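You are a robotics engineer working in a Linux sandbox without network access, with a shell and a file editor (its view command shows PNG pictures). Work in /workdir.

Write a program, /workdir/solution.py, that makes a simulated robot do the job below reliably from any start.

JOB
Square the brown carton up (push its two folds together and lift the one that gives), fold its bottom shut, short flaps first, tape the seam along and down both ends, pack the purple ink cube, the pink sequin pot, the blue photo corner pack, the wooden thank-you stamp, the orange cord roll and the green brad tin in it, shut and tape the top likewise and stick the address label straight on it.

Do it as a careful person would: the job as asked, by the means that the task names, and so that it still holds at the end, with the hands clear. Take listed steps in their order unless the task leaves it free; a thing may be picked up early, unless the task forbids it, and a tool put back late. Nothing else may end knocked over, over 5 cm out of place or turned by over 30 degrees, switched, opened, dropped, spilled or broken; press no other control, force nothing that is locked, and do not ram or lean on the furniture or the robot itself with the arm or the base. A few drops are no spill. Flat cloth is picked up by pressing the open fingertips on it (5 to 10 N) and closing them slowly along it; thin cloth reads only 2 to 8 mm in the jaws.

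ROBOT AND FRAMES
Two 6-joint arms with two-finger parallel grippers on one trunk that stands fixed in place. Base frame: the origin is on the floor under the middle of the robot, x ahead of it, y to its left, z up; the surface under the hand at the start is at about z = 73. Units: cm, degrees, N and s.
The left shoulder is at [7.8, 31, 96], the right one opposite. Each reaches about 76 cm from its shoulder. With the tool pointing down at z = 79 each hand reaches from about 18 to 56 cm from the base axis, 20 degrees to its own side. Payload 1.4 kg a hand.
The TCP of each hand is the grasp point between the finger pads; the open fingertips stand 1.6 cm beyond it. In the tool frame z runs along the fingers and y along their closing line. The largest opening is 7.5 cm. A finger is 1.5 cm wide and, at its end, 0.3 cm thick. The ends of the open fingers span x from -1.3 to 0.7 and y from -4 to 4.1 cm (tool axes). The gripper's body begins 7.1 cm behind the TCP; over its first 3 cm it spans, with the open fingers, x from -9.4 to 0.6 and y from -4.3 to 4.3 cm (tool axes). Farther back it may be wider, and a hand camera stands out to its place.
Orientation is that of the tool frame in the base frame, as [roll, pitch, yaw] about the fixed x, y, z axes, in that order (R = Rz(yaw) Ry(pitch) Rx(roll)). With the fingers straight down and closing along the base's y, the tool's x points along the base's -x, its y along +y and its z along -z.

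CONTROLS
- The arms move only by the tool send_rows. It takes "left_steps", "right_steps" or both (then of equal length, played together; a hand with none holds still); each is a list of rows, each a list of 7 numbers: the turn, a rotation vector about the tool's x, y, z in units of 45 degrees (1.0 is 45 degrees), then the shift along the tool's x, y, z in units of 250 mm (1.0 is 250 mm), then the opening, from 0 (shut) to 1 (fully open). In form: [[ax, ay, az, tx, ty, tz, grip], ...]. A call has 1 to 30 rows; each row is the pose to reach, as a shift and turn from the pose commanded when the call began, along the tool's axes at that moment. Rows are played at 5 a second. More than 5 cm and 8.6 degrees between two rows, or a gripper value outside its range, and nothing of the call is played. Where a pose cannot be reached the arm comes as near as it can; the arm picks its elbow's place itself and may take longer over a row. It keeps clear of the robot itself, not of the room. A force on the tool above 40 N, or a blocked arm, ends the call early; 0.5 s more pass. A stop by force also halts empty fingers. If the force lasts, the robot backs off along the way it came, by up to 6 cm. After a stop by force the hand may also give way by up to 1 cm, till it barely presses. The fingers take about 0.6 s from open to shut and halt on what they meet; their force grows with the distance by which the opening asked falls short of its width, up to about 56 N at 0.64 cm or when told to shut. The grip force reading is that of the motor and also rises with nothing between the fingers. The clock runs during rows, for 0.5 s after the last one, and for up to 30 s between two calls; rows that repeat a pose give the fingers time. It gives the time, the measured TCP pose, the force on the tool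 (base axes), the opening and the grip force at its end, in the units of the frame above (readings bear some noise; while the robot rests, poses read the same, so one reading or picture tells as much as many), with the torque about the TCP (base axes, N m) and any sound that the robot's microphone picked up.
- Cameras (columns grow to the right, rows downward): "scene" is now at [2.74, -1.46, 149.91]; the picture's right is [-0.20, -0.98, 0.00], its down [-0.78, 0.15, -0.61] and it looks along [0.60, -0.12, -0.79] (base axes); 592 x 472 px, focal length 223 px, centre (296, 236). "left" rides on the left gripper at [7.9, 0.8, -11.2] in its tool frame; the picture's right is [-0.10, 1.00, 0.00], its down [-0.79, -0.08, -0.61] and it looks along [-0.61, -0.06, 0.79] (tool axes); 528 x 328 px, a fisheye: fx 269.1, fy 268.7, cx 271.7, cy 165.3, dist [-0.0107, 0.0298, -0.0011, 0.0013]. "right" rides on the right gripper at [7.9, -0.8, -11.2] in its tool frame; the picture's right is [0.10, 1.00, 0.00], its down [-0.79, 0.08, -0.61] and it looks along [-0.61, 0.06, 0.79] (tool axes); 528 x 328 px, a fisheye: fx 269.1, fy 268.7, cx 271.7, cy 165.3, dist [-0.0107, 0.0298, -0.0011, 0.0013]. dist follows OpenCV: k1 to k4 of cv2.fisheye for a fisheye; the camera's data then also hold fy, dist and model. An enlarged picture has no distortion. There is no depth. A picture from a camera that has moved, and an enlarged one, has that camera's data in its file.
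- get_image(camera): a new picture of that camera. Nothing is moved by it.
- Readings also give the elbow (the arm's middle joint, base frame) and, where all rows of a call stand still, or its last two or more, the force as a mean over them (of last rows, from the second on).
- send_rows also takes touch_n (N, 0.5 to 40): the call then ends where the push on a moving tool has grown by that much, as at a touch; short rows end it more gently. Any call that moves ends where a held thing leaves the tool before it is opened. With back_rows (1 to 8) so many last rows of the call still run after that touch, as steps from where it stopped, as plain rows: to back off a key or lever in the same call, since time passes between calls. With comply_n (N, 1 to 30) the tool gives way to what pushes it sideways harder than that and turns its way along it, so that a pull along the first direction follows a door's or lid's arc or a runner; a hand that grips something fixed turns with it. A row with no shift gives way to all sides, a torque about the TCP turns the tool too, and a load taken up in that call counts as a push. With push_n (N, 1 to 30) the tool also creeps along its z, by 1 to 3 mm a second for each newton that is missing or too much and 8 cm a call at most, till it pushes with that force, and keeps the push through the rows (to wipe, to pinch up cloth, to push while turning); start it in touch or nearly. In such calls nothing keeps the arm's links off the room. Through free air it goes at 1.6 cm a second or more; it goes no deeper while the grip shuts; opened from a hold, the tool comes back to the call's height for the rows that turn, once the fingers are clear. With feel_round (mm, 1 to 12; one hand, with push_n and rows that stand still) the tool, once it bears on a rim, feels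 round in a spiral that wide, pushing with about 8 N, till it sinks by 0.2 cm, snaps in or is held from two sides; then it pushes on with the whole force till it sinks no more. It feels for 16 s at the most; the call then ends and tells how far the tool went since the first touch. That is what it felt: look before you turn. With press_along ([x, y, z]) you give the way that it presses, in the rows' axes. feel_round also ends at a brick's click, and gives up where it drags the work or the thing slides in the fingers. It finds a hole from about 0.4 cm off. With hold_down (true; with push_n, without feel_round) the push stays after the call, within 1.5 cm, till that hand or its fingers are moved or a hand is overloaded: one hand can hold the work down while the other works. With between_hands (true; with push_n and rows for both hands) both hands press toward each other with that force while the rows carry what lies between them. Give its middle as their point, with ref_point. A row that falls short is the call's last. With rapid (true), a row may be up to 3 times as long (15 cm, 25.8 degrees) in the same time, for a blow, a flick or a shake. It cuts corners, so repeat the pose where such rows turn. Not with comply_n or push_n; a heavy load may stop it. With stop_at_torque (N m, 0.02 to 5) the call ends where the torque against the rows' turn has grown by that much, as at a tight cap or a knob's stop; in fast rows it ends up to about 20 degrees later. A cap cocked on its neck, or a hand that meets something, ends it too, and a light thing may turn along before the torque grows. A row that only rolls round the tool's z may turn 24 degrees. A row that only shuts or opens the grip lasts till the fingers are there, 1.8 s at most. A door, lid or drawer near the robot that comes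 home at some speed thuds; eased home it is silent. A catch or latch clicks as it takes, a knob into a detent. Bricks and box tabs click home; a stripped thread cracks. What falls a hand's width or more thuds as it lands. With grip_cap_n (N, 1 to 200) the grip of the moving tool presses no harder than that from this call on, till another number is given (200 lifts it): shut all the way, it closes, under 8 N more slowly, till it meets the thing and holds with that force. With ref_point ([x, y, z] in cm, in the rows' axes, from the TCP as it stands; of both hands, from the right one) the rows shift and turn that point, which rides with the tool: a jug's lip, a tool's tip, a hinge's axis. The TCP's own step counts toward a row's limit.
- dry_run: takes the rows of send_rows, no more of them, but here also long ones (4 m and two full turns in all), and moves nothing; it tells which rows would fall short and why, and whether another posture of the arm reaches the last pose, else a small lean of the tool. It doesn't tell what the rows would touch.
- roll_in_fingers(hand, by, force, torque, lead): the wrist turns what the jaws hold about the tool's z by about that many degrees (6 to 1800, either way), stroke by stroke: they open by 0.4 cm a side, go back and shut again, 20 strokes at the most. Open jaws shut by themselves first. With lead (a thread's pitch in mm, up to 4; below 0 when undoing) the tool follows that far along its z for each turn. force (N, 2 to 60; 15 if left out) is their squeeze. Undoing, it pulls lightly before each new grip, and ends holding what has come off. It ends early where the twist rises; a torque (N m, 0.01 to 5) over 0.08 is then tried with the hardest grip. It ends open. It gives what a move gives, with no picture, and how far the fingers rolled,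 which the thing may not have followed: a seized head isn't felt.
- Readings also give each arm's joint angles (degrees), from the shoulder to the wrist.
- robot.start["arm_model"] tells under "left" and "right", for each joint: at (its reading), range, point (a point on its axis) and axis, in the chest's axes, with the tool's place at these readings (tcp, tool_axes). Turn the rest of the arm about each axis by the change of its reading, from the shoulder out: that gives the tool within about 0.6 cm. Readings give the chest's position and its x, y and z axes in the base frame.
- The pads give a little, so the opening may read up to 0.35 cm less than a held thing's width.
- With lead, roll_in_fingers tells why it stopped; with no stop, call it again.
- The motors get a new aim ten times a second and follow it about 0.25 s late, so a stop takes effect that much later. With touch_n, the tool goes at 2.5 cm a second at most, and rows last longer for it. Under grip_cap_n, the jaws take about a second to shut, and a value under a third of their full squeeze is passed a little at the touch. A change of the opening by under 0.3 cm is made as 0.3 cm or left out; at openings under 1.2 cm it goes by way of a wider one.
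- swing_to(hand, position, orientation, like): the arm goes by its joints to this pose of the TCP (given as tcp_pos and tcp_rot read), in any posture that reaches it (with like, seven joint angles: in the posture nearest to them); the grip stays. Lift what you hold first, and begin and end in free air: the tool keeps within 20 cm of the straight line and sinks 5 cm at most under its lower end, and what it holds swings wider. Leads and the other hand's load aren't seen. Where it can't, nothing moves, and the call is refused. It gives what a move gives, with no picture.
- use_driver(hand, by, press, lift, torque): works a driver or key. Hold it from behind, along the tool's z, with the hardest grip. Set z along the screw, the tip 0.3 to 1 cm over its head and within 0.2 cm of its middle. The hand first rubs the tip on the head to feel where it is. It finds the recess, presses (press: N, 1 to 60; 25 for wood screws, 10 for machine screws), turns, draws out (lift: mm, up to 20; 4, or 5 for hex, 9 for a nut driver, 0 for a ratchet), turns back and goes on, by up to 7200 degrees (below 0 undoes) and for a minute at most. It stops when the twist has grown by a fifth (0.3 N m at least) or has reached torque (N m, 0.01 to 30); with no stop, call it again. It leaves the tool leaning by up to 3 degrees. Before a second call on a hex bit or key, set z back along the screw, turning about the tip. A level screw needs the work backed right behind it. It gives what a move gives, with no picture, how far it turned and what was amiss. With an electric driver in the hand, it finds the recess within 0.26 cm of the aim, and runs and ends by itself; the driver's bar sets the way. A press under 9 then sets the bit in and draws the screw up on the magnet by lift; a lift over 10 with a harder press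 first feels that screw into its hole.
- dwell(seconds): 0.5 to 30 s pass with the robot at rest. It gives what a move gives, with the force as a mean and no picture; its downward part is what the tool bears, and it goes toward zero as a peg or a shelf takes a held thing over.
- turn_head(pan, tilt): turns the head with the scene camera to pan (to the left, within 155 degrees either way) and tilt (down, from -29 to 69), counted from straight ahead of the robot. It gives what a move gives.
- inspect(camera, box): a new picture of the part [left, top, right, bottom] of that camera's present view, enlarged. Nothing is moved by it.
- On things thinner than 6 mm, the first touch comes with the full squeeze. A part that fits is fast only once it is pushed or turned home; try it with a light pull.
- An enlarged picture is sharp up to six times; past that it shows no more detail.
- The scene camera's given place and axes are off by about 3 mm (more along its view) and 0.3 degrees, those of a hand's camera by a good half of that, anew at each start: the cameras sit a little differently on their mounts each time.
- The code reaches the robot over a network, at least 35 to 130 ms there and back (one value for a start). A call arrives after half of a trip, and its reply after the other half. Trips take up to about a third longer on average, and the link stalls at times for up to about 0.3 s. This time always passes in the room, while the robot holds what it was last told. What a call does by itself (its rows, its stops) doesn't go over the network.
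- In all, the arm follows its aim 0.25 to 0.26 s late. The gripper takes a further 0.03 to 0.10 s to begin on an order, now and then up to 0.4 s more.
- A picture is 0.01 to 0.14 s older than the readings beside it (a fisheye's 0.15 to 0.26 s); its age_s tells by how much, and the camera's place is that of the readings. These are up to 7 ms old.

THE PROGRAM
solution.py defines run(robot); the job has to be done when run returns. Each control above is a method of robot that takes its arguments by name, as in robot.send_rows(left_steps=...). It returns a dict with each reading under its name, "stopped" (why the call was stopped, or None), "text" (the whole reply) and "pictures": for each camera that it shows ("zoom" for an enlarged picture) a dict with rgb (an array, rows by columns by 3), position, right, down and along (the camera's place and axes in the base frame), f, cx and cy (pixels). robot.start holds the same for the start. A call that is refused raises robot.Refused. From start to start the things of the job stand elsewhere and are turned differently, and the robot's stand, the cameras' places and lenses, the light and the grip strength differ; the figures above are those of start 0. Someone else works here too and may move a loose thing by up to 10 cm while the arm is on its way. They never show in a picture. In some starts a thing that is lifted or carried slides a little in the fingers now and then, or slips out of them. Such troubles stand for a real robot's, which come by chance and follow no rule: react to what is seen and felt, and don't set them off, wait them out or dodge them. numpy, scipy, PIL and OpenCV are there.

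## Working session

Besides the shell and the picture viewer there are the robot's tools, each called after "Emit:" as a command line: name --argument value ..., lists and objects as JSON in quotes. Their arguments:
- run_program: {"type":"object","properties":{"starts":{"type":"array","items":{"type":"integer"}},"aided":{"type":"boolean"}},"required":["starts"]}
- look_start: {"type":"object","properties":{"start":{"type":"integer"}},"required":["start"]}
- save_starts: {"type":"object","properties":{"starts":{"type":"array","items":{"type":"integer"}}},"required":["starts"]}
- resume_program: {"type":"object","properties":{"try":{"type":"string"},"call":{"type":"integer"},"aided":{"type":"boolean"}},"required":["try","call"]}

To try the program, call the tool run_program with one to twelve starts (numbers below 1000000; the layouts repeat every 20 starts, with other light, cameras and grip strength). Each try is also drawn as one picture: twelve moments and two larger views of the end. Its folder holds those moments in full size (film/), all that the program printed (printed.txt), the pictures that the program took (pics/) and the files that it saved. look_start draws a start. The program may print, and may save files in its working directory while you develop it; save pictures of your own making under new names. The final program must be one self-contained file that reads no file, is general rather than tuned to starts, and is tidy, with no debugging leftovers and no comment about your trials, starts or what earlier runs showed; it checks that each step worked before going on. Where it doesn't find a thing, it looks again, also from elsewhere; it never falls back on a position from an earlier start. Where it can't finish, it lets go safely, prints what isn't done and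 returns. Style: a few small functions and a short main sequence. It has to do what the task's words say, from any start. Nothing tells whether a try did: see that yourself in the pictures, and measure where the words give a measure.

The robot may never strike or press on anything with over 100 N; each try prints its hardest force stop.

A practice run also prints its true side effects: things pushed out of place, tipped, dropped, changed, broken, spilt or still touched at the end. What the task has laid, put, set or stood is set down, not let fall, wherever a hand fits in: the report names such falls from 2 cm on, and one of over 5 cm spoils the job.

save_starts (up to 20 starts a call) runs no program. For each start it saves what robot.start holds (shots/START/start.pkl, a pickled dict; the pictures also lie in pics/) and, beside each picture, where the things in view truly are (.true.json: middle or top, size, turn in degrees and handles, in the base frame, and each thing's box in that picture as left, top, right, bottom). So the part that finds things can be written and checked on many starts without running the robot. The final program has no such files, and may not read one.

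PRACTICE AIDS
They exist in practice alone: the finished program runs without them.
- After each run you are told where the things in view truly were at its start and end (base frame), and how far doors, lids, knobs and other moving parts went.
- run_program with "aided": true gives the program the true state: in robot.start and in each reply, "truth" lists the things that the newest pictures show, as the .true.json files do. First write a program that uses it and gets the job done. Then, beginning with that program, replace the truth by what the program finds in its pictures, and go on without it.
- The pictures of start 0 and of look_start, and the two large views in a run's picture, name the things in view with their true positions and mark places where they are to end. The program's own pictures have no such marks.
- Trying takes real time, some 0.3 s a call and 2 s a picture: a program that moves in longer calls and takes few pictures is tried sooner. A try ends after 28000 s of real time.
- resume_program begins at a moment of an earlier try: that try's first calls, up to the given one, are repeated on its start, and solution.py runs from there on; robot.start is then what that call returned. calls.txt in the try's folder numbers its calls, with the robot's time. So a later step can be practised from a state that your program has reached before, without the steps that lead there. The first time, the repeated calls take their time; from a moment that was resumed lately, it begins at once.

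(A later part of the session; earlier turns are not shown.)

```bash
cd /workdir && cat job.py
```

```text
from box import *


# ---------------------------------------------------------------- squaring the carton up

TIP = vec(-.25, 0, 1.6)
CORNER = vec(.5, 0, 1.6)
PAD = vec(.5, -3.75, 1.6)
FOLD_TIPS = {"left": CORNER, "right": PAD}


def placed(point, axes, at):
    """The tool pose that puts the tool's point `at` on this point."""
    return point - axes @ at, axes


def fold(angle, inward=0.0):
    """Where the right fold is, from the middle of the lowest wall, when the walls stand at this angle."""
    return vec(0, -LONG / 2 - (WIDE - inward) * cos(angle), CARD + (WIDE - inward) * sin(angle))


def left_of_fold(carton, x=0, lean=35, pitch=30):
    return [placed(carton.at(x, y, 0), tool(carton.yaw, -lean, pitch), CORNER) for y in (12.3, 11)]


def stand_tips(job, goals):
    """Stand the fingertips on the table in these poses (position, axes, grip); the heights that they read there."""
    arms = job.arms
    for hand, (p, axes, grip) in goals.items():
        job.travel(hand, (p + 6 * Z, axes), grip)
    job.confirm()
    arms.play({hand: [(p + 1.3 * Z, axes)] for hand, (p, axes, _) in goals.items()}, 2)
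    arms.settle({hand: (p + .9 * Z, axes) for hand, (p, axes, _) in goals.items()}, .25)
    return {hand: arms.touch_down(hand, FOLD_TIPS[hand]) for hand in goals}


def make_room(job):
    """Push the flat carton to the right, if the left hand cannot lean beside it."""
    arms, carton, blocks = job.arms, job.carton, job.room.blocks()

    def poses(lean, pitch, roll):
        return [placed(carton.at(0, y, z), tool(carton.yaw, -lean, pitch, roll), TIP) for y, z in ((12.4 + roll / 130, 0), (4, 0), (4, 4))]

    if hardship("left", [left_of_fold(carton)], 0, blocks, room=2)[0] > 0:
        start, end, _ = poses(*easiest("left", ((-8, 0, 8, 16), range(10, 61, 4), (0, 90)), poses, 0, blocks,
                                       lambda lean, pitch, roll: abs(lean - 8) + pitch / 5 + roll / 9))
        stand_tips(job, {"left": (*start, 0)})
        for by in (.65 * Z, end[0] - start[0], 4 * Z):
            arms.shift(1, left=by)
        job.locate(Carton(*carton.at(0, -7.3, 0)[:2], carton.yaw, FLAT))


def take_folds(job):
    """Stand a fingertip beside each fold of the flat carton; the heights that they read on the table."""
    carton, blocks = job.carton, job.room.blocks()

    def left(*slant):
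        return left_of_fold(carton, *slant)

    def right(x, lean, pitch):
        axes = tool(carton.yaw, lean, pitch)
        poses = [placed(carton.at(x, 0, 0) + carton.axes @ shift, axes, PAD) for shift in (-27.2 * Y, fold(14), fold(90), fold(145))]
        return poses + [braced("right", *poses[1], (19 * carton.axes @ Y, PAD))]

    places = 0, -2, 2, -3.5, 3.5
    first = easiest("left", (places, (35, 28), (20, 30, 40)), left, 0, blocks, lambda x, lean, pitch: abs(x) * 2 - lean + abs(pitch - 30) / 5)
    second = easiest("right", (places, (20, 16, 12), (20, 30, 40, 50)), right, 1, blocks, lambda x, lean, pitch: abs(x) * 2 - lean * 2 + pitch / 3)
    return stand_tips(job, {"left": (*left(*first)[0], 0), "right": (*right(*second)[0], 1)})


def meet_folds(job, heights):
    """Bring the fingertips against the folds at these heights; the right hand's pose at the touch."""
    arms, along = job.arms, job.carton.axes @ Y

    def errors():
        return {hand: np.clip(heights[hand] - arms.point(hand, at)[2], -.5, 1) * Z for hand, at in FOLD_TIPS.items()}

    def lag():
        p, axes = arms.aim["right"]
        return (p + axes @ PAD - arms.point("right", PAD)) @ along

    for _ in range(3):
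        arms.shift(**errors())
    arms.shift(.5, left=-1.3 * along, right=.4 * along + errors()["right"])
    arms.shift(left=errors()["left"] - .5 * Z, right=.7 * errors()["right"])
    free = lag()
    for _ in range(10):
        arms.shift(right=.4 * along + .7 * errors()["right"] * (lag() - free < .25))
        note("meet", lag() - free, arms.point("right", PAD)[2] - heights["right"], arms.force("right"), arms.force("left"))
        if lag() - free > .6:
            return arms.aim["right"][0] - (lag() - free) * along, arms.aim["right"][1]
    raise Failed("the fingers do not meet the folds")


def moved_with(pose, old, new):
    """A hand's pose after it has gone along with the carton from an old place to a new one."""
    turn = new.axes @ old.axes.T
    return new.foot + turn @ (pose[0] - old.foot), turn @ pose[1]


def pushing(carton, touch, angle, force):
    """The right hand's pose that pushes on its fold when the walls stand at this angle."""
    return braced("right", touch[0] + carton.axes @ (fold(angle) - fold(2)), touch[1], (force * carton.axes @ Y, PAD))


def pop_open(job, touch):
    """Push the folds together while lifting the right one."""
    arms, carton = job.arms, job.carton
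    path = [pushing(carton, touch, angle, np.interp(angle, (2, 6, 11, 17, 35, 55), (2, 7, 19, 19, 10, 6))) for angle in range(4, 65, 3)]
    for part in (path[:3], path[3:6], path[6:12], path[12:]):
        arms.play({"right": part}, 1.5, 3)
        note(wall_angle(), arms.force("right"), arms.force("left"), arms.point("right", PAD)[2])
    span = np.linalg.norm(arms.point("right", PAD) - arms.point("left", CORNER))
    note("span", span)
    if span > 34.5 or arms.force("right") @ carton.axes @ Y > -2:
        arms.play({"right": [pushing(carton, touch, angle, force) for angle, force in ((40, 2), (20, 3), (8, 3), (6, -1))]}, 1.5, 3)
        raise Failed("the carton does not open")


def carry_open(job, touch, goal):
    """Take the half open carton to the goal between the fingertips, raising its walls to past upright."""
    arms, start = job.arms, job.carton
    arms.shift(1.5, left=2 * Z)
    foot, paths = arms.aim["left"], {"left": [], "right": []}
    for share in np.linspace(0, 1, 11)[1:]:
        place = start.toward(goal, min(1, share * 1.25))
        paths["left"].append(moved_with((foot[0] + share * Z, foot[1]), start, place))
        paths["right"].append(pushing(place, moved_with((touch[0] - .3 * share * Z, touch[1]), start, place), 64 + 34 * share, 6))
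    arms.play(paths, 1.5, 3)
    show(arms, "98", "right", at=PAD); state()
    for _ in range(4):
        if arms.force("right")[2] < 5:
            arms.shift(right=-.25 * Z)
    show(arms, "press", "right", at=PAD); state()
    arms.shift(left=arms.aim["left"][1] @ vec(0, 0, -8) + 6 * Z)
    job.carton = goal
    job.park("left")


def lean_over(job, start, end):
    """With a fingertip bearing on the top of the lying carton, lean its walls from start to end and let them back."""
    arms, carton, step = job.arms, job.carton, 4.5
    axes, lowest = arms.aim["right"][1], arms.point("right", PAD)[2] - WIDE * (sin(start) - sin(end))
    way_back = []
    for angle in np.arange(start, end + 3 * step, step):
        wall = carton.axes @ vec(0, -cos(angle), sin(angle))
        way_back.insert(0, (arms.aim["right"][0] + wall * (1 + abs(end - angle) / 40), axes))
        easing = np.clip((arms.force("right") @ wall - 7) / 25, -.2, .5)
        arms.shift(right=carton.axes @ (fold(angle + step) - fold(angle)) + easing * wall)
        note("lean", angle + step, wall_angle(), arms.force("right"), arms.point("right", PAD)[2] - lowest)
        if arms.point("right", PAD)[2] < lowest + .35 or angle > 115 and np.linalg.norm(arms.force("right")) > 12:
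            break
    arms.call("dwell", seconds=30)
    state()
    arms.play({"right": way_back + [(way_back[-1][0] + 4 * Z, axes)]}, 1.5)


def square_up(job, goal):
    """Open the flat carton into a tube, and bend its creases so far that they spring back to square."""
    make_room(job)
    floor = take_folds(job)
    touch = meet_folds(job, {"left": floor["left"] + .2, "right": floor["right"] + (1, .85, 1.15)[job.tries % 3]})
    pop_open(job, touch)
    carry_open(job, touch, goal)
    lean_over(job, 95, 134)


# ---------------------------------------------------------------- turning the carton over

HEEL = vec(-1, 0, 1.6)
MIDDLE = {BOTTOM_UP: FLAP + HIGH / 2, LYING_TAPED: CARD + WIDE / 2, UPRIGHT: (CARD + HIGH) / 2}
SQUEEZE = 9.0


def cone(spread, swing):
    """A tool that points to the right, but for a spread toward ahead (swing 0) or down (swing 90)."""
    slant = vec(cos(swing), 0, -sin(swing))
    z, x = sin(spread) * slant - cos(spread) * Y, cos(spread) * slant + sin(spread) * Y
    return np.column_stack([x, np.cross(z, x), z])


def stand_up(job, goal):
    """Pinch the upper flap of the carton's open end, lift it, and roll the carton onto its other end as goal."""
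    arms, carton, blocks = job.arms, job.carton, job.room.blocks()
    height, depth = 1.5 * CARD + WIDE, MIDDLE[goal.stance] + HIGH / 2
    first = carton.at(-HIGH / 2, 0, height)
    rolling = [goal.at(*(rot(Y, tilt) @ vec(-depth, 0, height) - (WIDE / 2 + CARD) * X)) for tilt in (65, 72, 78, 84, 90)]
    top = TABLE + np.hypot(depth, height) + 1.3
    hinges = [first]
    for t, rise in ((.15, .4), (.3, .75), (.5, 1), (.75, 1), (1, .9)):
        hinges.append((first + (rolling[0] - first) * t) * (1, 1, 0) + Z * (first[2] + (top - first[2]) * rise))
    hinges += rolling
    yaws = np.interp(range(11), (0, 5), (carton.yaw, goal.yaw))

    def poses(spread, swing, y):
        swings = np.interp(range(11), (0, 2, 5, 6, 10), (swing, swing + 5, 76, 77, 86))
        path = [placed(hinge + rot(Z, yaw) @ (rot(Y, angle) @ vec(-4.3, y, 0)), rot(Z, yaw) @ cone(spread, angle), TIP)
                for hinge, yaw, angle in zip(hinges, yaws, swings)]
        edge, slant = carton.at(-HIGH / 2 - FLAP, y, height + .7), carton.axes @ rot(Y, swing) @ X
        return [placed(edge + deep * slant, path[0][1], TIP) for deep in (-3, 3.2)] + path

    path = poses(*easiest("left", ((40, 50, 60, 70), (20, 28, 36), (0, 2.5, 5)), poses, .8, blocks,
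                          lambda spread, swing, y: abs(spread - 50) / 5 + swing / 2 + y))
    job.travel("left", path[0], .8)
    arms.settle({"left": path[0]}, .3)
    sag = arms.aim["left"][0] - path[0][0]
    path = [(p + sag, axes) for p, axes in path]
    arms.play({"left": path[1:2]}, 1.5)
    arms.play({"left": [(*path[1], .4), (*path[2], .1), (*path[2], 0), (*path[2], 0)]}, 1)
    note(arms.opening("left")); state()
    for part in (path[3:5], path[5:8], path[8:9], path[9:]):
        arms.play({"left": part}, 1.5, 4)
        note(arms.force("left")); state()
    p, axes = path[-1]
    arms.play({"left": [(p, axes, .5), (p + goal.axes @ vec(-.8, 0, .6), axes, .9),
                        (p + goal.axes @ vec(-1, 1, 1.2), axes, .9), (p + goal.axes @ vec(-.8, 4, 6), axes, .9)]}, 1.5)
    state()
    job.carton = goal


def quarter_turn(job, goal):
    """Take the taped carton between two fingertips, off its middle, so that it swings over as it is lifted."""
    arms, carton, blocks = job.arms, job.carton, job.room.blocks()
    spot = vec(-4.5, 0, -.2) if carton.stance == BOTTOM_UP else vec(-4, 0, -.2)
    start, end = carton.at(*spot + MIDDLE[carton.stance] * Z), goal.at(*rot(Y, 90) @ spot + MIDDLE[goal.stance] * Z)
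    top = TABLE + np.hypot(start[2] - TABLE, end[2] - TABLE) + 1.8
    way = [start, start + 1.5 * Z, start * (1, 1, 0) + (top - 2) * Z]
    way += [(start + (end - 5 * goal.axes @ X - start) * t) * (1, 1, 0) + top * Z for t in (.2, .6, 1)]
    way += [end + goal.axes @ vec(x, 0, z) for x, z in ((-3, top - 2 - end[2]), (-1, 2), (-.4, 1), (0, .4), (0, -.2))]
    frames = rot(Z, np.interp(range(len(way)), (2, 5), (carton.yaw, goal.yaw)))

    def holding(hand, depth, lean, pitch):
        return [placed(p + axes @ Y * SIDE[hand] * (LONG / 2 + CARD - depth), axes @ tool(0, -SIDE[hand] * lean, pitch),
                       CORNER if pitch > 0 else HEEL) for p, axes in zip(way, frames)]

    slants = {hand: easiest(hand, ((45, 50, 55, 65), (-25, -12, 12, 25, 38, 50, 55, 60)),
                            lambda *slant: holding(hand, 0, *slant) + holding(hand, -3, *slant)[::len(way) - 1],
                            0, blocks, lambda lean, pitch: abs(pitch) / 3 + abs(lean - 55) / 5) for hand in HANDS}

    def squeeze(depth, i, force):
        arms.play({hand: [braced(hand, *holding(hand, depth, *slants[hand])[i], (-SIDE[hand] * force * frames[i] @ Y, TIP))]
                   for hand in HANDS}, 1, 3)
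        note(round(depth, 1), arms.force("left"), arms.force("right"), *[(arms.point(h, TIP) - way[i]) @ frames[i] for h in HANDS], brief(), *extra(arms.reading))
        return (arms.force("left") - arms.force("right")) @ frames[i] @ Y / 2

    for hand in HANDS:
        job.travel(hand, holding(hand, -3, *slants[hand])[0], 0)
    squeeze(-1.5, 0, 0)
    for depth in np.arange(0, 2.1, .4):
        if squeeze(depth, 0, 2) > 3:
            break
    for i in (0, *range(len(way))):
        push = squeeze(depth, i, SQUEEZE)
        if push < 3 or i > 7 and (arms.force("left") + arms.force("right"))[2] > 7:
            break
        depth += np.clip((SQUEEZE - push) / 15, -.3, .3)
    squeeze(depth, i, 0)
    squeeze(-3, i, 0)
    job.carton = goal


def slide(job, goal):
    """Pinch a long flap, from above if it stands and from its end if it is ajar, and slide the carton to the goal."""
    arms, carton = job.arms, job.carton
    ajar = carton.flaps[0]
    places, grip = [carton.toward(goal, share) for share in (0, 0, .25, .5, .75, 1, 1)], .5 if ajar else .8

    def poses(side, lean, y, roll):
        flap = rot(Y, -side * ajar)
        pinch = vec(side * (WIDE + CARD) / 2, y, carton.rim) + flap @ Z * (5.6 if ajar else 4.5)
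        axes = flap @ tool(0, -lean, 0, roll)
        back = -5 * axes @ Z if ajar else 6 * Z
        return [placed(place.at(*pinch + out * back), place.axes @ axes, TIP) for place, out in zip(places, (1, 0, 0, 0, 0, 0, 1))]

    options = ((-1, 1), (55, 65, 75), (8.8,), (90, -90)) if ajar else ((-1,), (20, 30, 40, 50), (0, 3, 6), (90,))
    path = poses(*easiest("left", options, poses, grip, job.room.blocks(), lambda side, lean, y, roll: lean / 5 + y))
    job.travel("left", path[0], grip)
    job.confirm()
    arms.settle({"left": path[0]}, .3)
    sag = arms.aim["left"][0] - path[0][0]
    path = [(p + sag, axes) for p, axes in path]
    arms.play({"left": path[1:2]}, 1.5)
    arms.play({"left": [(*path[1], grip) for grip in (.4, .3, .15, 0, 0)]})
    note("pinch", arms.opening("left"), arms.force("left"), brief())
    arms.play({"left": path[2:-1]}, 1, 3)
    note("slid", arms.opening("left"), arms.force("left"), brief())
    arms.jaws(left=grip - .2)
    arms.play({"left": path[-1:]}, 1.5)
    job.carton = goal


# ---------------------------------------------------------------- shutting an end

def on_flap(hinge, outward, angle, radius):
    """A point on the outer face of a flap that is folded by this angle."""
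    return hinge + (CARD * cos(angle) - radius * sin(angle)) * outward + (radius * cos(angle) + CARD * sin(angle)) * Z


def fold_short_flaps(job, goal):
    """Fold both short flaps in as far as they go and hold them there, so that they spring back to level."""
    arms, carton, blocks = job.arms, job.carton, job.room.blocks()
    rim = carton.rim
    long_flaps = [carton.box((s * 7.7 - .2, -11, 0), (s * 7.7 + .2, 11, rim + FLAP)) for s in (1, -1)]

    def arc(hand, pitch, angles=(-18, 90, 135)):
        outward = SIDE[hand] * carton.axes @ Y
        axes = tool(carton.yaw, -30 * SIDE[hand], pitch, 90 * SIDE[hand])
        return [placed(on_flap(carton.at(0, SIDE[hand] * LONG / 2, rim - CARD), outward, angle, 5.6), axes, TIP) for angle in angles]

    pitch = {hand: easiest(hand, ((0, 4, 8, 12, 16),), lambda pitch: arc(hand, pitch), .6, blocks + long_flaps,
                           lambda pitch: pitch * 2, room=1)[0] for hand in HANDS}
    for hand in HANDS:
        job.travel(hand, arc(hand, pitch[hand], [-35])[0], .6)
    offsets = {hand: np.zeros(3) for hand in HANDS}
    for angle in (-20, -10, 0, 6, 12, 18, 24, 32, 40, 50, 60, 70, 80, 90, 100, 110, 118, 125, 130, 135, 140):
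        arms.track({hand: arc(hand, pitch[hand], [angle])[0] for hand in HANDS}, dict.fromkeys(HANDS, TIP), offsets)
        if angle < 45 or angle in (90, 140): note(angle, *[arms.force(h) @ carton.axes for h in HANDS], *[offsets[h] @ carton.axes for h in HANDS], flaps_now())
        if max(np.linalg.norm(arms.force(hand)) for hand in HANDS) > 14:
            if angle < 120:
                raise Failed("the short flaps do not fold")
            break
    arms.call("dwell", seconds=20)
    arms.play({hand: arc(hand, pitch[hand], range(120, 29, -15)) for hand in HANDS}, 2)
    arms.shift(left=3 * Z, right=3 * Z)
    job.carton = goal


def fold_long_flaps(job, goal):
    """Fold both long flaps down together under the fingers' sloping sides, so that the carton does not slide, and hold them a while."""
    arms, carton = job.arms, job.carton

    def pose(hand, angle, above, lean, pitch, roll):
        slope = min(26, 90 - angle)
        x = (WIDE + CARD) / 2 - FLAP * sin(angle) + 2.1 * cos(slope)
        z = carton.top + FLAP * cos(angle) - 2.1 * sin(slope) + above
        return placed(carton.at(SIDE[hand] * x, SIDE[hand] * 2, z), tool(carton.yaw, -SIDE[hand] * lean, pitch, roll + 180 * (hand == "left")), HEEL)

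    slants = {hand: easiest(hand, ((48, 52, 56), range(0, 13, 4), (-6, -12, -18, -24)),
                            lambda *slant: [pose(hand, angle, above, *slant) for angle, above in ((-10, 2), (90, 0))],
                            0, job.room.blocks(), lambda lean, pitch, roll: lean / 2 + 4 * pitch + abs(roll + 12)) for hand in HANDS}

    def poses(angle, above=0):
        return {hand: pose(hand, angle, above, *slants[hand]) for hand in HANDS}

    for hand, above in poses(-10, 2.5).items():
        job.travel(hand, above, 0)
    job.confirm()
    tips, offsets = dict.fromkeys(HANDS, HEEL), dict.fromkeys(HANDS, np.zeros(3))
    arms.track(poses(-10, 1.3), tips, offsets)
    for angle in (-10, -4, 1, 6, 11, 16, 21, 27, 34, 41, 47, 53, 60, 68, 76, 83, 88, 90):
        before = dict(offsets)
        arms.track(poses(angle), tips, offsets)
        for hand in HANDS * (angle > 55):
            flap = carton.axes @ vec(-SIDE[hand] * sin(angle), 0, cos(angle))
            excess = arms.force(hand) @ flap - np.interp(angle, (60, 90), (4, 2))
            outward = (offsets[hand] - before[hand]) @ flap
            offsets[hand] = offsets[hand] + flap * (min(max(outward, excess / 14), .5) - outward)
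        note(angle, *[arms.force(h) @ carton.axes for h in HANDS], *[(arms.point(h, HEEL) - poses(angle)[h][0] - poses(angle)[h][1] @ HEEL) @ carton.axes for h in HANDS], brief())
        if max(np.linalg.norm(arms.force(hand)) for hand in HANDS) > 25:
            if angle < 75:
                raise Failed("the long flaps do not fold")
            break
    arms.call("dwell", seconds=20)
    for way_back in ((80, .5), (62, 1), (40, 2)):
        arms.play({hand: [back] for hand, back in poses(*way_back).items()}, 1.5)
        note("back", arms.force("left"), arms.force("right"), brief())
    job.carton = goal
```

```bash
cd /workdir && cat items.py main.py dj.py tdev.py t4.py aid.py
```

```text
from tape import *


# ---------------------------------------------------------------- packing

Item = collections.namedtuple("Item", "name size round hue chroma")
ITEMS = (Item("purple ink cube", vec(3.4, 3.4, 2.4), False, 302, 40), Item("pink sequin pot", vec(4, 4, 2.8), True, 322, 20),
         Item("blue photo corner pack", vec(3.4, 4.4, 2.6), False, 277, 42), Item("wooden stamp", vec(3.4, 4.6, 2.6), False, 80, 7),
         Item("orange cord roll", vec(4, 4, 3), True, 52, 28), Item("green brad tin", vec(4.2, 4.2, 2.2), True, 155, 25))

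SLOTS, MIDDLE_SLOT = ((3.2, 6.3), (-1.5, -6.3), (-1.5, 3.8), (3.2, -3.8), (3.2, 1.2), (-1.5, -1.2)), (1, .5)


def find_item(picture, item, guess, spread, blocks=(), known=False):
    """(x, y, yaw, height) of an item near the guess and outside the blocks, from its outline and hue, and how well these fit."""
    rgb = cv2.GaussianBlur(picture["rgb"].astype(np.float32), (0, 0), .8) / 255
    light, a, b = cv2.cvtColor(rgb, cv2.COLOR_RGB2LAB).transpose(2, 0, 1)
    colour = a + 1j * b
    grey = colour[(light > 25) & (np.abs(colour) < 14)]
    colour = (colour - np.median(grey.real) - 1j * np.median(grey.imag)) * np.exp(-1j * np.radians(item.hue))
    likeness = np.clip(2 * colour.real / item.chroma - .8, 0, 1) * np.exp(-(colour.imag / (np.abs(colour) / 6 + 3)) ** 2)
    outward = ring() if item.round else np.repeat(vec(-X, Y, X, -Y), 6, 0)
    along = 0 if item.round else np.cross(Z, outward) * np.tile(np.linspace(-.8, .8, 6), 4)[:, None]
    outline = (outward + along) * item.size / 2
    guess = vec(*guess[:2], guess[2] if known else 0, .3)

    def score(poses, coarseness):
        turns, feet = rot(Z, -poses[:, 2]), poses[:, [0, 1, 3]] + TABLE * Z
        points, normals = feet[:, None] + outline @ turns, outward @ turns
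        sight = unit(picture["position"] - points)
        across = unit(np.cross(np.cross(Z, normals), sight)) * np.sign(sight[..., 2:]) * (.4 if known else .8) * coarseness
        fits = []
        for raised in ((sight * normals).sum(-1, keepdims=True) < 0, 1)[:1 + known]:
            inner, outer = (project(picture, points + raised * item.size[2] * Z + s * across) for s in (-1, 1))
            steps = [(sample(image, inner) - sample(image, outer)) / size for image, size in ((light, 25), (a, 14), (b, 14))]
            fits.append((np.tanh(np.linalg.norm(steps, axis=0)) + sample(likeness, inner) - sample(likeness, outer)).mean(1) / 2)
        odd = known * .02 * np.linalg.norm((poses - guess) * (1, 1, 0, 1), axis=1) + (clearance(feet[:, None], 1, blocks) < 0 if blocks else 0)
        return np.mean(fits, 0) - odd

    return search(score, guess, (spread, spread, 8, 1.2) if known else (spread, spread, 90, 0), int(2000 + 400 * spread + 4000 * known), 14)


def locate_item(job, item, guess):
    """Look for the item near the guess, then all over the table: its place, or None; note what stands round it."""
    elsewhere, found = [*job.carton.blocks(), block(job.room.gun[0], (14, 7, 5), job.room.gun[1])], []
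    for middle, spread in ((guess, 13), (vec(job.room.edge + 16, 12), 24), (vec(job.room.edge + 16, -28), 24)):
        picture = job.eye.look(corners(vec(*middle[:2], TABLE), (spread + 5, spread + 5, 2)))
        found.append((*find_item(picture, item, middle, spread, elsewhere), picture))
        note(item.name, found[-1][0], found[-1][1] * 100, thing(item.name.split()[0]))
        if found[-1][1] > .46:
            break
    place, fit, picture = max(found, key=lambda each: each[1])
    keep("head", picture, item.name, guess)
    elsewhere.append(block(vec(*place[:2], TABLE), (1, 1, 1)))
    others = [(other, *find_item(picture, other, place, 7, elsewhere)) for other in ITEMS[ITEMS.index(item) + 1:]]
    job.neighbours = [block((x, y, TABLE), other.size * (.48, .48, 1) + .4 * Z, rot(Z, yaw)) for other, (x, y, yaw, _), seen in others if seen > .38]
    return place if fit > .36 else None


def round_item(item, place, turn, pitch, lean=0):
    """A hand's poses above a standing item and with the fingertips round it."""
    x, y, yaw, height = place
    p, axes = placed(vec(x, y, TABLE + height + item.size[2] - 1), tool(yaw + turn, lean, pitch), vec(-.5, 0, .9))
    return [(p + 5 * rot(Z, yaw + turn) @ rot(X, lean) @ Z, axes), (p, axes)]


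def best_grasp(job, hand, item, place):
    """The slant (turn, pitch, lean) and the opening with which the hand best takes the item, and how hard that is."""
    def poses(slack, *slant):
        return round_item(item, place, *slant)

    def opening(slack, turn):
        return item.size[int(turn % 180 == 0)] + slack

    def cost(slack, turn, pitch, lean):
        p, axes = poses(slack, turn, pitch, lean)[1]
        fingers = [(x, s * (opening(slack, turn) / 2 + .4), z) for s in (1, -1) for x, z in ((.2, 1.2), (-.7, 1.2), (.2, -.5), (-1.6, -.5))]
        gap = clearance(p + np.array(fingers) @ axes.T, .4, job.neighbours) if job.neighbours else 1
        return abs(pitch) / 2 + abs(lean) * 1.5 + 8 * opening(0, turn) - 5 * slack + 25 * max(0, .8 - gap)

    options = (2.6, 1.6), range(-180, 180, 15 if item.round else 90), range(-10, 41 if hand == "left" else 21, 5), (0, -7, 7, -14, 14)
    slack, *slant = easiest(hand, options, poses, .85, job.blocks(), cost)
    return slant, opening(slack, slant[0]) / 7.5, hardship(hand, [poses(slack, *slant)], .85, job.blocks())[0] + abs(slant[2])


def hand_view(arms, hand, box):
    picture = arms.call("inspect", camera=hand, box=box)["pictures"]["zoom"]
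    return carried(picture, arms.read_pose(hand), arms.pose(hand))


def take_item(job, hand, item, place):
    """Hover over the item, see it by the hand's camera, grip and lift it; its middle and axes in the hand, or None."""
    arms, (slant, grip, _) = job.arms, best_grasp(job, hand, item, place)
    above, _ = round_item(item, place, *slant)
    job.travel(hand, above, grip)
    arms.settle({hand: above}, .4)
    picture = hand_view(arms, hand, [130, 20, 410, 300])
    seen, fit = find_item(picture, item, place, 4, known=True)
    note("hover", seen, fit * 100, thing(item.name.split()[0]))
    keep("item", picture, item.name, place)
    if fit < .34:
        return None
    seen[2] = place[2] if item.round else seen[2]
    above, (p, axes) = round_item(item, seen, *slant)
    sag = arms.aim[hand][0] - arms.pose(hand)[0]
    arms.play({hand: [(p + (above[0] - p) * .6 + sag, axes)]}, 1.5)
    if arms.play({hand: [(p + sag, axes)]}, touch_n=9):
        arms.settle({hand: (p, axes)}, .25)
    else:
        arms.shift(**{hand: .3 * Z})
    if arms.pose(hand)[0][2] < p[2] + 1.2:
        arms.play({hand: [(*arms.aim[hand], 0)] * 7}, grip_cap_n=22)
    arms.shift(1.5, **{hand: above[0] - p})
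    note("took", arms.opening(hand), thing(item.name.split()[0]))
    if arms.holds(hand):
        middle = (vec(*seen[:2], TABLE + seen[3] + item.size[2] / 2) - p) @ axes
        arms.load[hand] = [(*middle, 2.8)]
        return middle, tool(slant[0], 0, slant[1]).T
    return None


def set_item(job, hand, item, held, spot, axes, height, slack=1.2):
    """From this height, lower the held item until it stands on the spot, let go and rise; whether it was set there."""
    arms, (middle, turned) = job.arms, held
    p = spot - (axes @ middle - np.abs(axes @ turned)[2] @ item.size / 2 * Z) * Z
    job.travel(hand, (p + height * Z, axes), 0)
    arms.settle({hand: (p + height * Z, axes)}, .2)
    above = arms.aim[hand]
    if arms.holds(hand):
        arms.play({hand: [(above[0] - (height + 1.5) * Z, axes)]}, touch_n=6)
        note("set", arms.pose(hand)[0] - p, arms.force(hand), thing(item.name.split()[0]), brief())
    arrived = arms.holds(hand) and arms.pose(hand)[0][2] < p[2] + slack
    if arrived:
        arms.jaws(**{hand: (arms.opening(hand) + 1.2) / 7.5})
    arms.shift(1, **{hand: 3 * Z})
    arms.play({hand: [above]}, 2)
    note("left it", thing(item.name.split()[0]), *extra(arms.reading))
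    if not arms.holds(hand):
        arms.load[hand] = ()
    return arrived


def put_aside(job, hand, item, held):
    """Set the held item on a free place of the table from which the right hand takes it easily; that place."""
    spots = list(itertools.product(np.arange(max(28, job.room.edge + 4.5), job.room.edge + 20, 2.5), range(-11, 11)))
    blocks, yaws = job.blocks(), range(-180, 180, 15)
    spots = np.array([spot for spot in spots if clearance(vec((*spot, TABLE)), 3, blocks[1:]) > .6] or spots)
    places = [(*spot, yaw, 0) for spot in spots for yaw in yaws]

    def setting(x, y, yaw):
        return [(vec(x, y, TABLE + z), rot(Z, yaw) @ held[1].T) for z in (2, 7)]

    taking = hardship("right", [round_item(item, place, 0, 5) for place in places], .95, blocks).reshape(len(spots), -1, 1 if item.round else 6)
    costs = hardship(hand, [setting(*place[:3]) for place in places], .75, blocks).reshape(taking.shape) + taking.min(1, keepdims=True)
    x, y, yaw, _ = places[np.argmin(costs + np.linalg.norm(spots - (6, 30), axis=1)[:, None, None] / 3)]
    note("aside", x, y, yaw, costs.min())
    set_item(job, hand, item, held, vec(x, y, TABLE), setting(x, y, yaw)[0][1], 5, 4)
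    return vec(x, y, yaw)


def put_in(job, item, held, slot):
    """Set the held item on the carton's floor, near the far wall or the near one, or else in the middle; whether it is there."""
    for (x, y), slack in ((slot, 1.2), (MIDDLE_SLOT, 4)):
        axes = job.carton.axes @ rot(Y, -20 if x > 2 else -4 - 6 * (x > 0)) @ rot(X, y * 3.6) @ tool(roll=90 * np.sign(y))
        if set_item(job, "right", item, held, job.carton.at(x, y, .8), axes, 20, slack):
            return True
        if not job.arms.holds("right"):
            return lies_inside(job, item)
    put_aside(job, "right", item, held)
    return False


def lies_inside(job, item):
    """Whether the right hand's camera sees the item on the carton's floor."""
    carton = job.carton
    job.travel("right", (carton.at(1, -4, 22), carton.axes @ rot(X, -20) @ tool(roll=-90)), 1)
    (x, y, *_), fit = find_item(hand_view(job.arms, "right", [60, 0, 480, 328]), item, carton.foot, 10)
    note("inside", x, y, fit * 100, thing(item.name.split()[0]))
    return fit > .42 and (np.abs((vec(x, y, 0) - carton.foot) @ carton.axes)[:2] < (WIDE / 2, LONG / 2)).all()


def pack(job, item, slot):
    """Bring the item into the carton, by way of the left hand if the right one does not reach it."""
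    place = job.room.tray[0]
    for _ in range(8):
        place = locate_item(job, item, place)
        if place is None:
            if lies_inside(job, item):
                return
            break
        hand = "left" if best_grasp(job, "right", item, place)[2] > 20 else "right"
        if hand == "right":
            job.locate(job.carton)
        held = take_item(job, hand, item, place)
        if held and hand == "left":
            place = put_aside(job, hand, item, held)
        elif held and put_in(job, item, held, slot):
            return
        job.park(hand)
    raise Failed(f"the {item.name} is not packed")


def left_behind(job):
    """The items that are still seen on the tray or round it."""
    picture = job.eye.look(corners(job.room.tray[0], (22, 25, 2)))
    fits = [find_item(picture, item, job.room.tray[0], 19, job.carton.blocks())[1] for item in ITEMS]
    note("left behind", np.array(fits) * 100)
    return [item for item, fit in zip(ITEMS, fits) if fit > .55]
from cal import *


# ---------------------------------------------------------------- the job

def let_go(job):
    """Ease the hands off what they touch, put the gun down and park them."""
    arms = job.arms
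    for hand in HANDS:
        p, axes = arms.pose(hand)
        grip = arms.grip[hand] if arms.load[hand] else max(arms.grip[hand], .3)
        if np.linalg.norm(p - forward(hand, PARK[hand])[0]) > 3:
            arms.play({hand: [(p, axes, grip)] * 3 + [(p - 2 * axes @ Z + 2 * Z, axes), (p - 3 * axes @ Z + 5 * Z, axes)]}, 1.5)
    job.park("left")
    if not job.room.gun_there:
        lay_gun(job, job.gun_stand)
    job.park("right")


def attempt(job, step, *arguments):
    """Do a step and park the hands; whether it went through."""
    stage(step.__name__)
    try:
        step(job, *arguments)
        job.park()
        return True
    except Failed as failure:
        print(f"A setback in {step.__name__}: {failure}")
        note("SETBACK", failure)
        let_go(job)
        return False


def change(job, step, goal, *others, within=np.inf):
    """Repeat a step until the carton is seen to be as its goal."""
    job.tries = 0
    while job.carton.progress < goal.progress or job.carton.off(goal) > within + 1.5 * job.tries:
        if job.tries == 5:
            raise Failed(f"{step.__name__} does not work")
        before = job.carton
        attempt(job, step, goal)
        job.locate(goal, before, *others)
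        job.tries += 1


def prepare(job):
    job.look_round()
    stage("calibrate")
    calibrate(job)
    stage("move_gun")
    job.gun_stand = find_stand(job)
    move_gun(job, job.gun_stand)
    job.locate(job.carton)


def set_up(job):
    change(job, square_up, job.lying_place())
    change(job, stand_up, job.middle_place(BOTTOM_UP))


def hold_and_tape(job):
    hold_seam(job)
    stage("gun")
    if not take_gun(job, WORKING_GRIP):
        raise Failed("the tape gun does not come into the hand")
    stage("tape")
    tape_seam(job)
    lay_gun(job, job.gun_stand)


def bring(job, place, within):
    change(job, slide, place.folded(job.carton.flaps), within=within)


def seal(job):
    """Shut the carton's upper end, short flaps first, and tape it."""
    stance, job.first_end = job.carton.stance, 0
    for step, flaps in ((fold_short_flaps, HALF_SHUT), (fold_long_flaps, AJAR)):
        bring(job, job.middle_place(stance), 4)
        change(job, step, job.carton.folded(flaps))
    for _ in range(8):
        if job.carton.flaps == AJAR:
            bring(job, job.taping_place(stance), 3)
        move_gun(job, job.gun_stand)
        done = attempt(job, hold_and_tape)
        job.locate(job.carton)
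        if done and seam_is_taped(job):
            return
    raise Failed("the seam is not taped")


def turn_over(job):
    lying = job.beside_tray(*job.taping_place(BOTTOM_UP).at(0, 3, 0)[:2], 42, LYING_TAPED)
    change(job, quarter_turn, lying, Carton(*lying.foot[:2], lying.yaw, UPRIGHT))
    change(job, quarter_turn, job.packing_place())
    bring(job, job.packing_place(), 6)


def pack_all(job):
    items = ITEMS
    for slots in (SLOTS, [MIDDLE_SLOT] * 6):
        for item, slot in zip(items, slots):
            if not any(attempt(job, pack, item, slot) for _ in range(2)):
                raise Failed(f"the {item.name} is not packed")
        items = left_behind(job)
    if items:
        raise Failed(f"the {items[0].name} is not packed")
    job.arms.play({hand: [job.arms.aim[hand]] for hand in HANDS}, grip_cap_n=200)
    job.room.packed = True
    job.locate(job.carton)


def tidy_up(job):
    move_gun(job, job.gun_home)


STEPS = (("find the things", prepare), ("square the carton up", set_up), ("shut and tape the bottom", seal), ("turn the carton over", turn_over),
         ("pack the items", pack_all), ("shut and tape the top", seal), ("stick the label on", stick_label), ("put the tape gun back", tidy_up))


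def run(robot):
    job = Job(robot)
    watch(job)
    for i, (_, step) in enumerate(STEPS):
        try:
            stage(step.__name__)
            step(job)
        except Failed as failure:
            print(f"Stopped, because {failure}. Not done:", "; ".join(name for name, _ in STEPS[i:]))
            with contextlib.suppress(Failed, AttributeError):
                let_go(job)
                tidy_up(job)
            return
    print("The carton is packed, taped and labelled.")
from main import *
def true_carton(stance):
    T=TRUTH['_now']; t=T['brown carton']; yaw=wrap(t['yaw']+90,180); C=rot(Z,yaw)
    o=np.array(t['centre'])+(C@rot(Y,90*max(0,stance-1))@[0,0,7.65] if stance else 0)
    return Carton(o[0],o[1],yaw,stance)
def keep(name,*a): pickle.dump((*a,TRUTH.get('_now')),open(f'{name}{CALLS[0]}.pkl','wb'))
def seen(c,picture,guesses,fits):
    T=TRUTH.get('_now',{}); e=''; guess=guesses[int(np.argmax(fits))]
    if 'brown carton' in T: t=true_carton(c.stance); e=vec(*(c.foot-t.foot)[:2],c.yaw-t.yaw); state()
    note('carton',c.progress,c.foot[:2],c.yaw,'skew',float(c.skew),'fit',(np.array(fits)*100).round(),'moved',vec(*(c.foot-guess.foot)[:2],c.yaw-guess.yaw),'err',e)
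    pickle.dump(dict(pic=picture,truth=T,stance=c.stance,flaps=tuple(guess.flaps),guess=(*guess.foot[:2],guess.yaw)),open(f'look{CALLS[0]}.pkl','wb'))
def true_roller(r):
    T=TRUTH.get('_now',{})
    if 'teal tape gun' not in T or 'brown carton' not in T: return ''
    o,R=true_gun(T['teal tape gun'],r.arms.pose('right')[1]@WORKING_GRIP.T); c=true_carton(r.job.carton.stance)
    return (o+R@ROLLER-c.at(0,0,c.top))@c.axes
def seen_gun(r,picture,origin,axes):
    c=r.job.carton; note('roller seen',(origin+axes@ROLLER-c.at(0,0,c.top))@c.axes,'true',true_roller(r))
    pickle.dump(dict(pic=picture,pose=r.arms.pose('right'),truth=TRUTH.get('_now')),open(f'gun{CALLS[0]}.pkl','wb'))
def watch(job): LAST['job']=job
def resumed(robot,run,call):
    """a Job as it was at that call of that run"""
    d=glob.glob(f'/workdir/runs/{run}_start{start_no()}')[0]; A=pickle.load(open(d+'/aims.pkl','rb'))
    aim,grip,blob,trim=A[call]; TRIM.update(trim); job=Job(robot); watch(job); CALLS[0]=call; AIMS.update({k:v for k,v in A.items() if k<=call})
    TRUTH['_now']={t['name']:t for t in robot.start.get('truth') or []}
    c,room,job.arms.load,rest=pickle.loads(blob); job.__dict__.update(rest); job.arms.aim,job.arms.grip=dict(aim),dict(grip)
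    job.room=Room.__new__(Room); job.room.__dict__=room; job.carton=Carton(*c)
    job.eye=Eye.__new__(Eye); job.eye.arms=job.arms; job.eye.whole=pickle.load(open(d+'/whole.pkl','rb')); pickle.dump(job.eye.whole,open('whole.pkl','wb'))
    return job
from dj import *
def brief():
    T=TRUTH.get('_now',{}); t=T.get('brown carton',{})
    return f"C{t.get('centre')} {t.get('yaw')} {t.get('tilt')} "+' '.join(f"{k.split()[2][0]}{t['now']:.0f}" for k,t in T.items() if 'flap' in k and k.split()[2] in('front','back') and t['now']>5)
def thing(word):
    return ' '.join(f"{t.get('centre')} yaw {t.get('yaw')} tilt {t.get('tilt')} z {t.get('foot_top_z')}" for k,t in TRUTH.get('_now',{}).items() if word in k)
def flaps_now():
    T=TRUTH.get('_now',{}); t=T.get('brown carton',{})
    return f"C{t.get('centre')} {t.get('yaw')} {t.get('tilt')} w{wall_angle():.0f} "+' '.join(f"{k.split()[2][0]}{k.split()[3][0]}{t['now']:.1f}" for k,t in T.items() if 'flap' in k)
from tdev import *
import traceback
_run=run
def run(robot):
    try: _run(robot)
    except Exception as e:
        note(traceback.format_exc()); print('CRASH',STAGE[0],CALLS[0],repr(e))
    pickle.dump(AIMS,open('aims.pkl','wb'))
    print('calls',CALLS[0],'wall',round(time.time()-T0),'cpu',round(time.process_time()))
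from core import *
import glob, os, re, json, pickle, time
T0=time.time(); SPENT={}
np.set_printoptions(precision=2, suppress=True, linewidth=170)
CALLS=[0]
def note(*a):
    with open('log.txt','a') as f: print(f'[{CALLS[0]}]', *[(np.round(x,1) if isinstance(x,(float,np.ndarray)) else x) for x in a],file=f)
def check_rows(rows):
    for h,r in rows.items():
        q,m=inverse(h,np.array([x[0] for x in r]),np.array([x[1] for x in r]))
        if m[1:].min()<.4: note('REACH',h,m.argmin(),len(m),r[m.argmin()][0],q[m.argmin()].round())
_call=Arms.call
TRUTH={}
AIMS={}; LAST={}
def _c(self,name,**k):
    t=time.time(); r=_call(self,name,**k); CALLS[0]+=1; SPENT[name]=SPENT.get(name,0)+time.time()-t
    if r.get('stopped') or 'out of reach' in r.get('text',''): AIMS[CALLS[0]]=({h:self.pose(h) for h in HANDS},dict(self.grip))
    else: AIMS[CALLS[0]]=(dict(self.aim),dict(self.grip))
    j=LAST.get('job')
    if j and hasattr(j,'carton'): c=j.carton; AIMS[CALLS[0]]+=(pickle.dumps(((*c.foot[:2],c.yaw,c.stance,c.flaps,c.skew),j.room.__dict__,self.load,{k:v for k,v in j.__dict__.items() if k not in('arms','eye','room','carton')})),dict(TRIM))
    if j and hasattr(j,'carton') and not os.path.exists('whole.pkl'): pickle.dump(j.eye.whole,open('whole.pkl','wb'))
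    if name!='send_rows' or CALLS[0]%5==0: pickle.dump(AIMS,open('aims.pkl','wb'))
    snd=[l for l in r.get('text','').splitlines() if l.startswith('heard') and 'rip' not in l]
    if snd: note('SOUND',*snd)
    if r.get('truth'): TRUTH.update({t['name']:t for t in r['truth']}); TRUTH['_now']={t['name']:t for t in r['truth']}
    return r
Arms.call=_c
def start_no(): return int(re.findall(r'start(\d+)',os.getcwd())[-1])
def state(tag=''):
    s=[]
    for k,t in TRUTH.get('_now',{}).items():
        if 'carton' in k:
            n=''.join(w[0] for w in k.split()[2:]) or 'C'
            if n=='i': pass
            elif 'now' in t:
                if abs(t['now'])>1.5 and n not in('bw','rw','lw'): s.append(f"{n}={t['now']:.0f}")
            else: s.append(f"C{t['centre']} yaw{t['yaw']:.0f} tilt{t['tilt']}")
    note(tag,' '.join(s),'w',wall_angle())
def show(arms,tag,*hands,at=np.zeros(3)):
    for h in hands or HANDS:
        p,R=arms.pose(h); pc,Rc=arms.aim[h]
        note(tag,h[0],arms.point(h,at),'err',p-pc,'rerr',Rotation.from_matrix(R@Rc.T).as_rotvec(degrees=True),'F',arms.force(h),'o',arms.opening(h))
def wall_angle():
    T=TRUTH.get('_now',{})
    for k in ('left','right'):
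        if f'brown carton {k} wall' in T: return T[f'brown carton {k} wall']['now']
    return 180-T['brown carton back wall']['now'] if 'brown carton back wall' in T else 90.0
def extra(r):
    return [l for l in r['text'].split('\n') if not re.match(r'(time_s|left|right|chest|head pan|truth|stops so|\s*$|\s*[\[{])',l)]
def true_gun(t,guess):
    c,h=vec(*t['centre']),vec(*t['handles'][0])
    def res(v):
        R=Rotation.from_rotvec(v).as_matrix()@guess
        return np.r_[(R@vec(-9.2,-1.7,0)-(h-c))*10,wrap(heading(R@X)-t['yaw'])*np.linalg.norm(R[:2,0])*2,np.degrees(np.arccos(R[2,2]))-t['tilt'],v*3]
    R=Rotation.from_rotvec(optimize.least_squares(res,np.zeros(3)).x).as_matrix()@guess
    return c-R@vec(0,0,2.9),R
STAGE=['']
def stage(name): STAGE[0]=name; note(f'==== {name} wall {time.time()-T0:.0f} cpu {time.process_time():.0f}')
```

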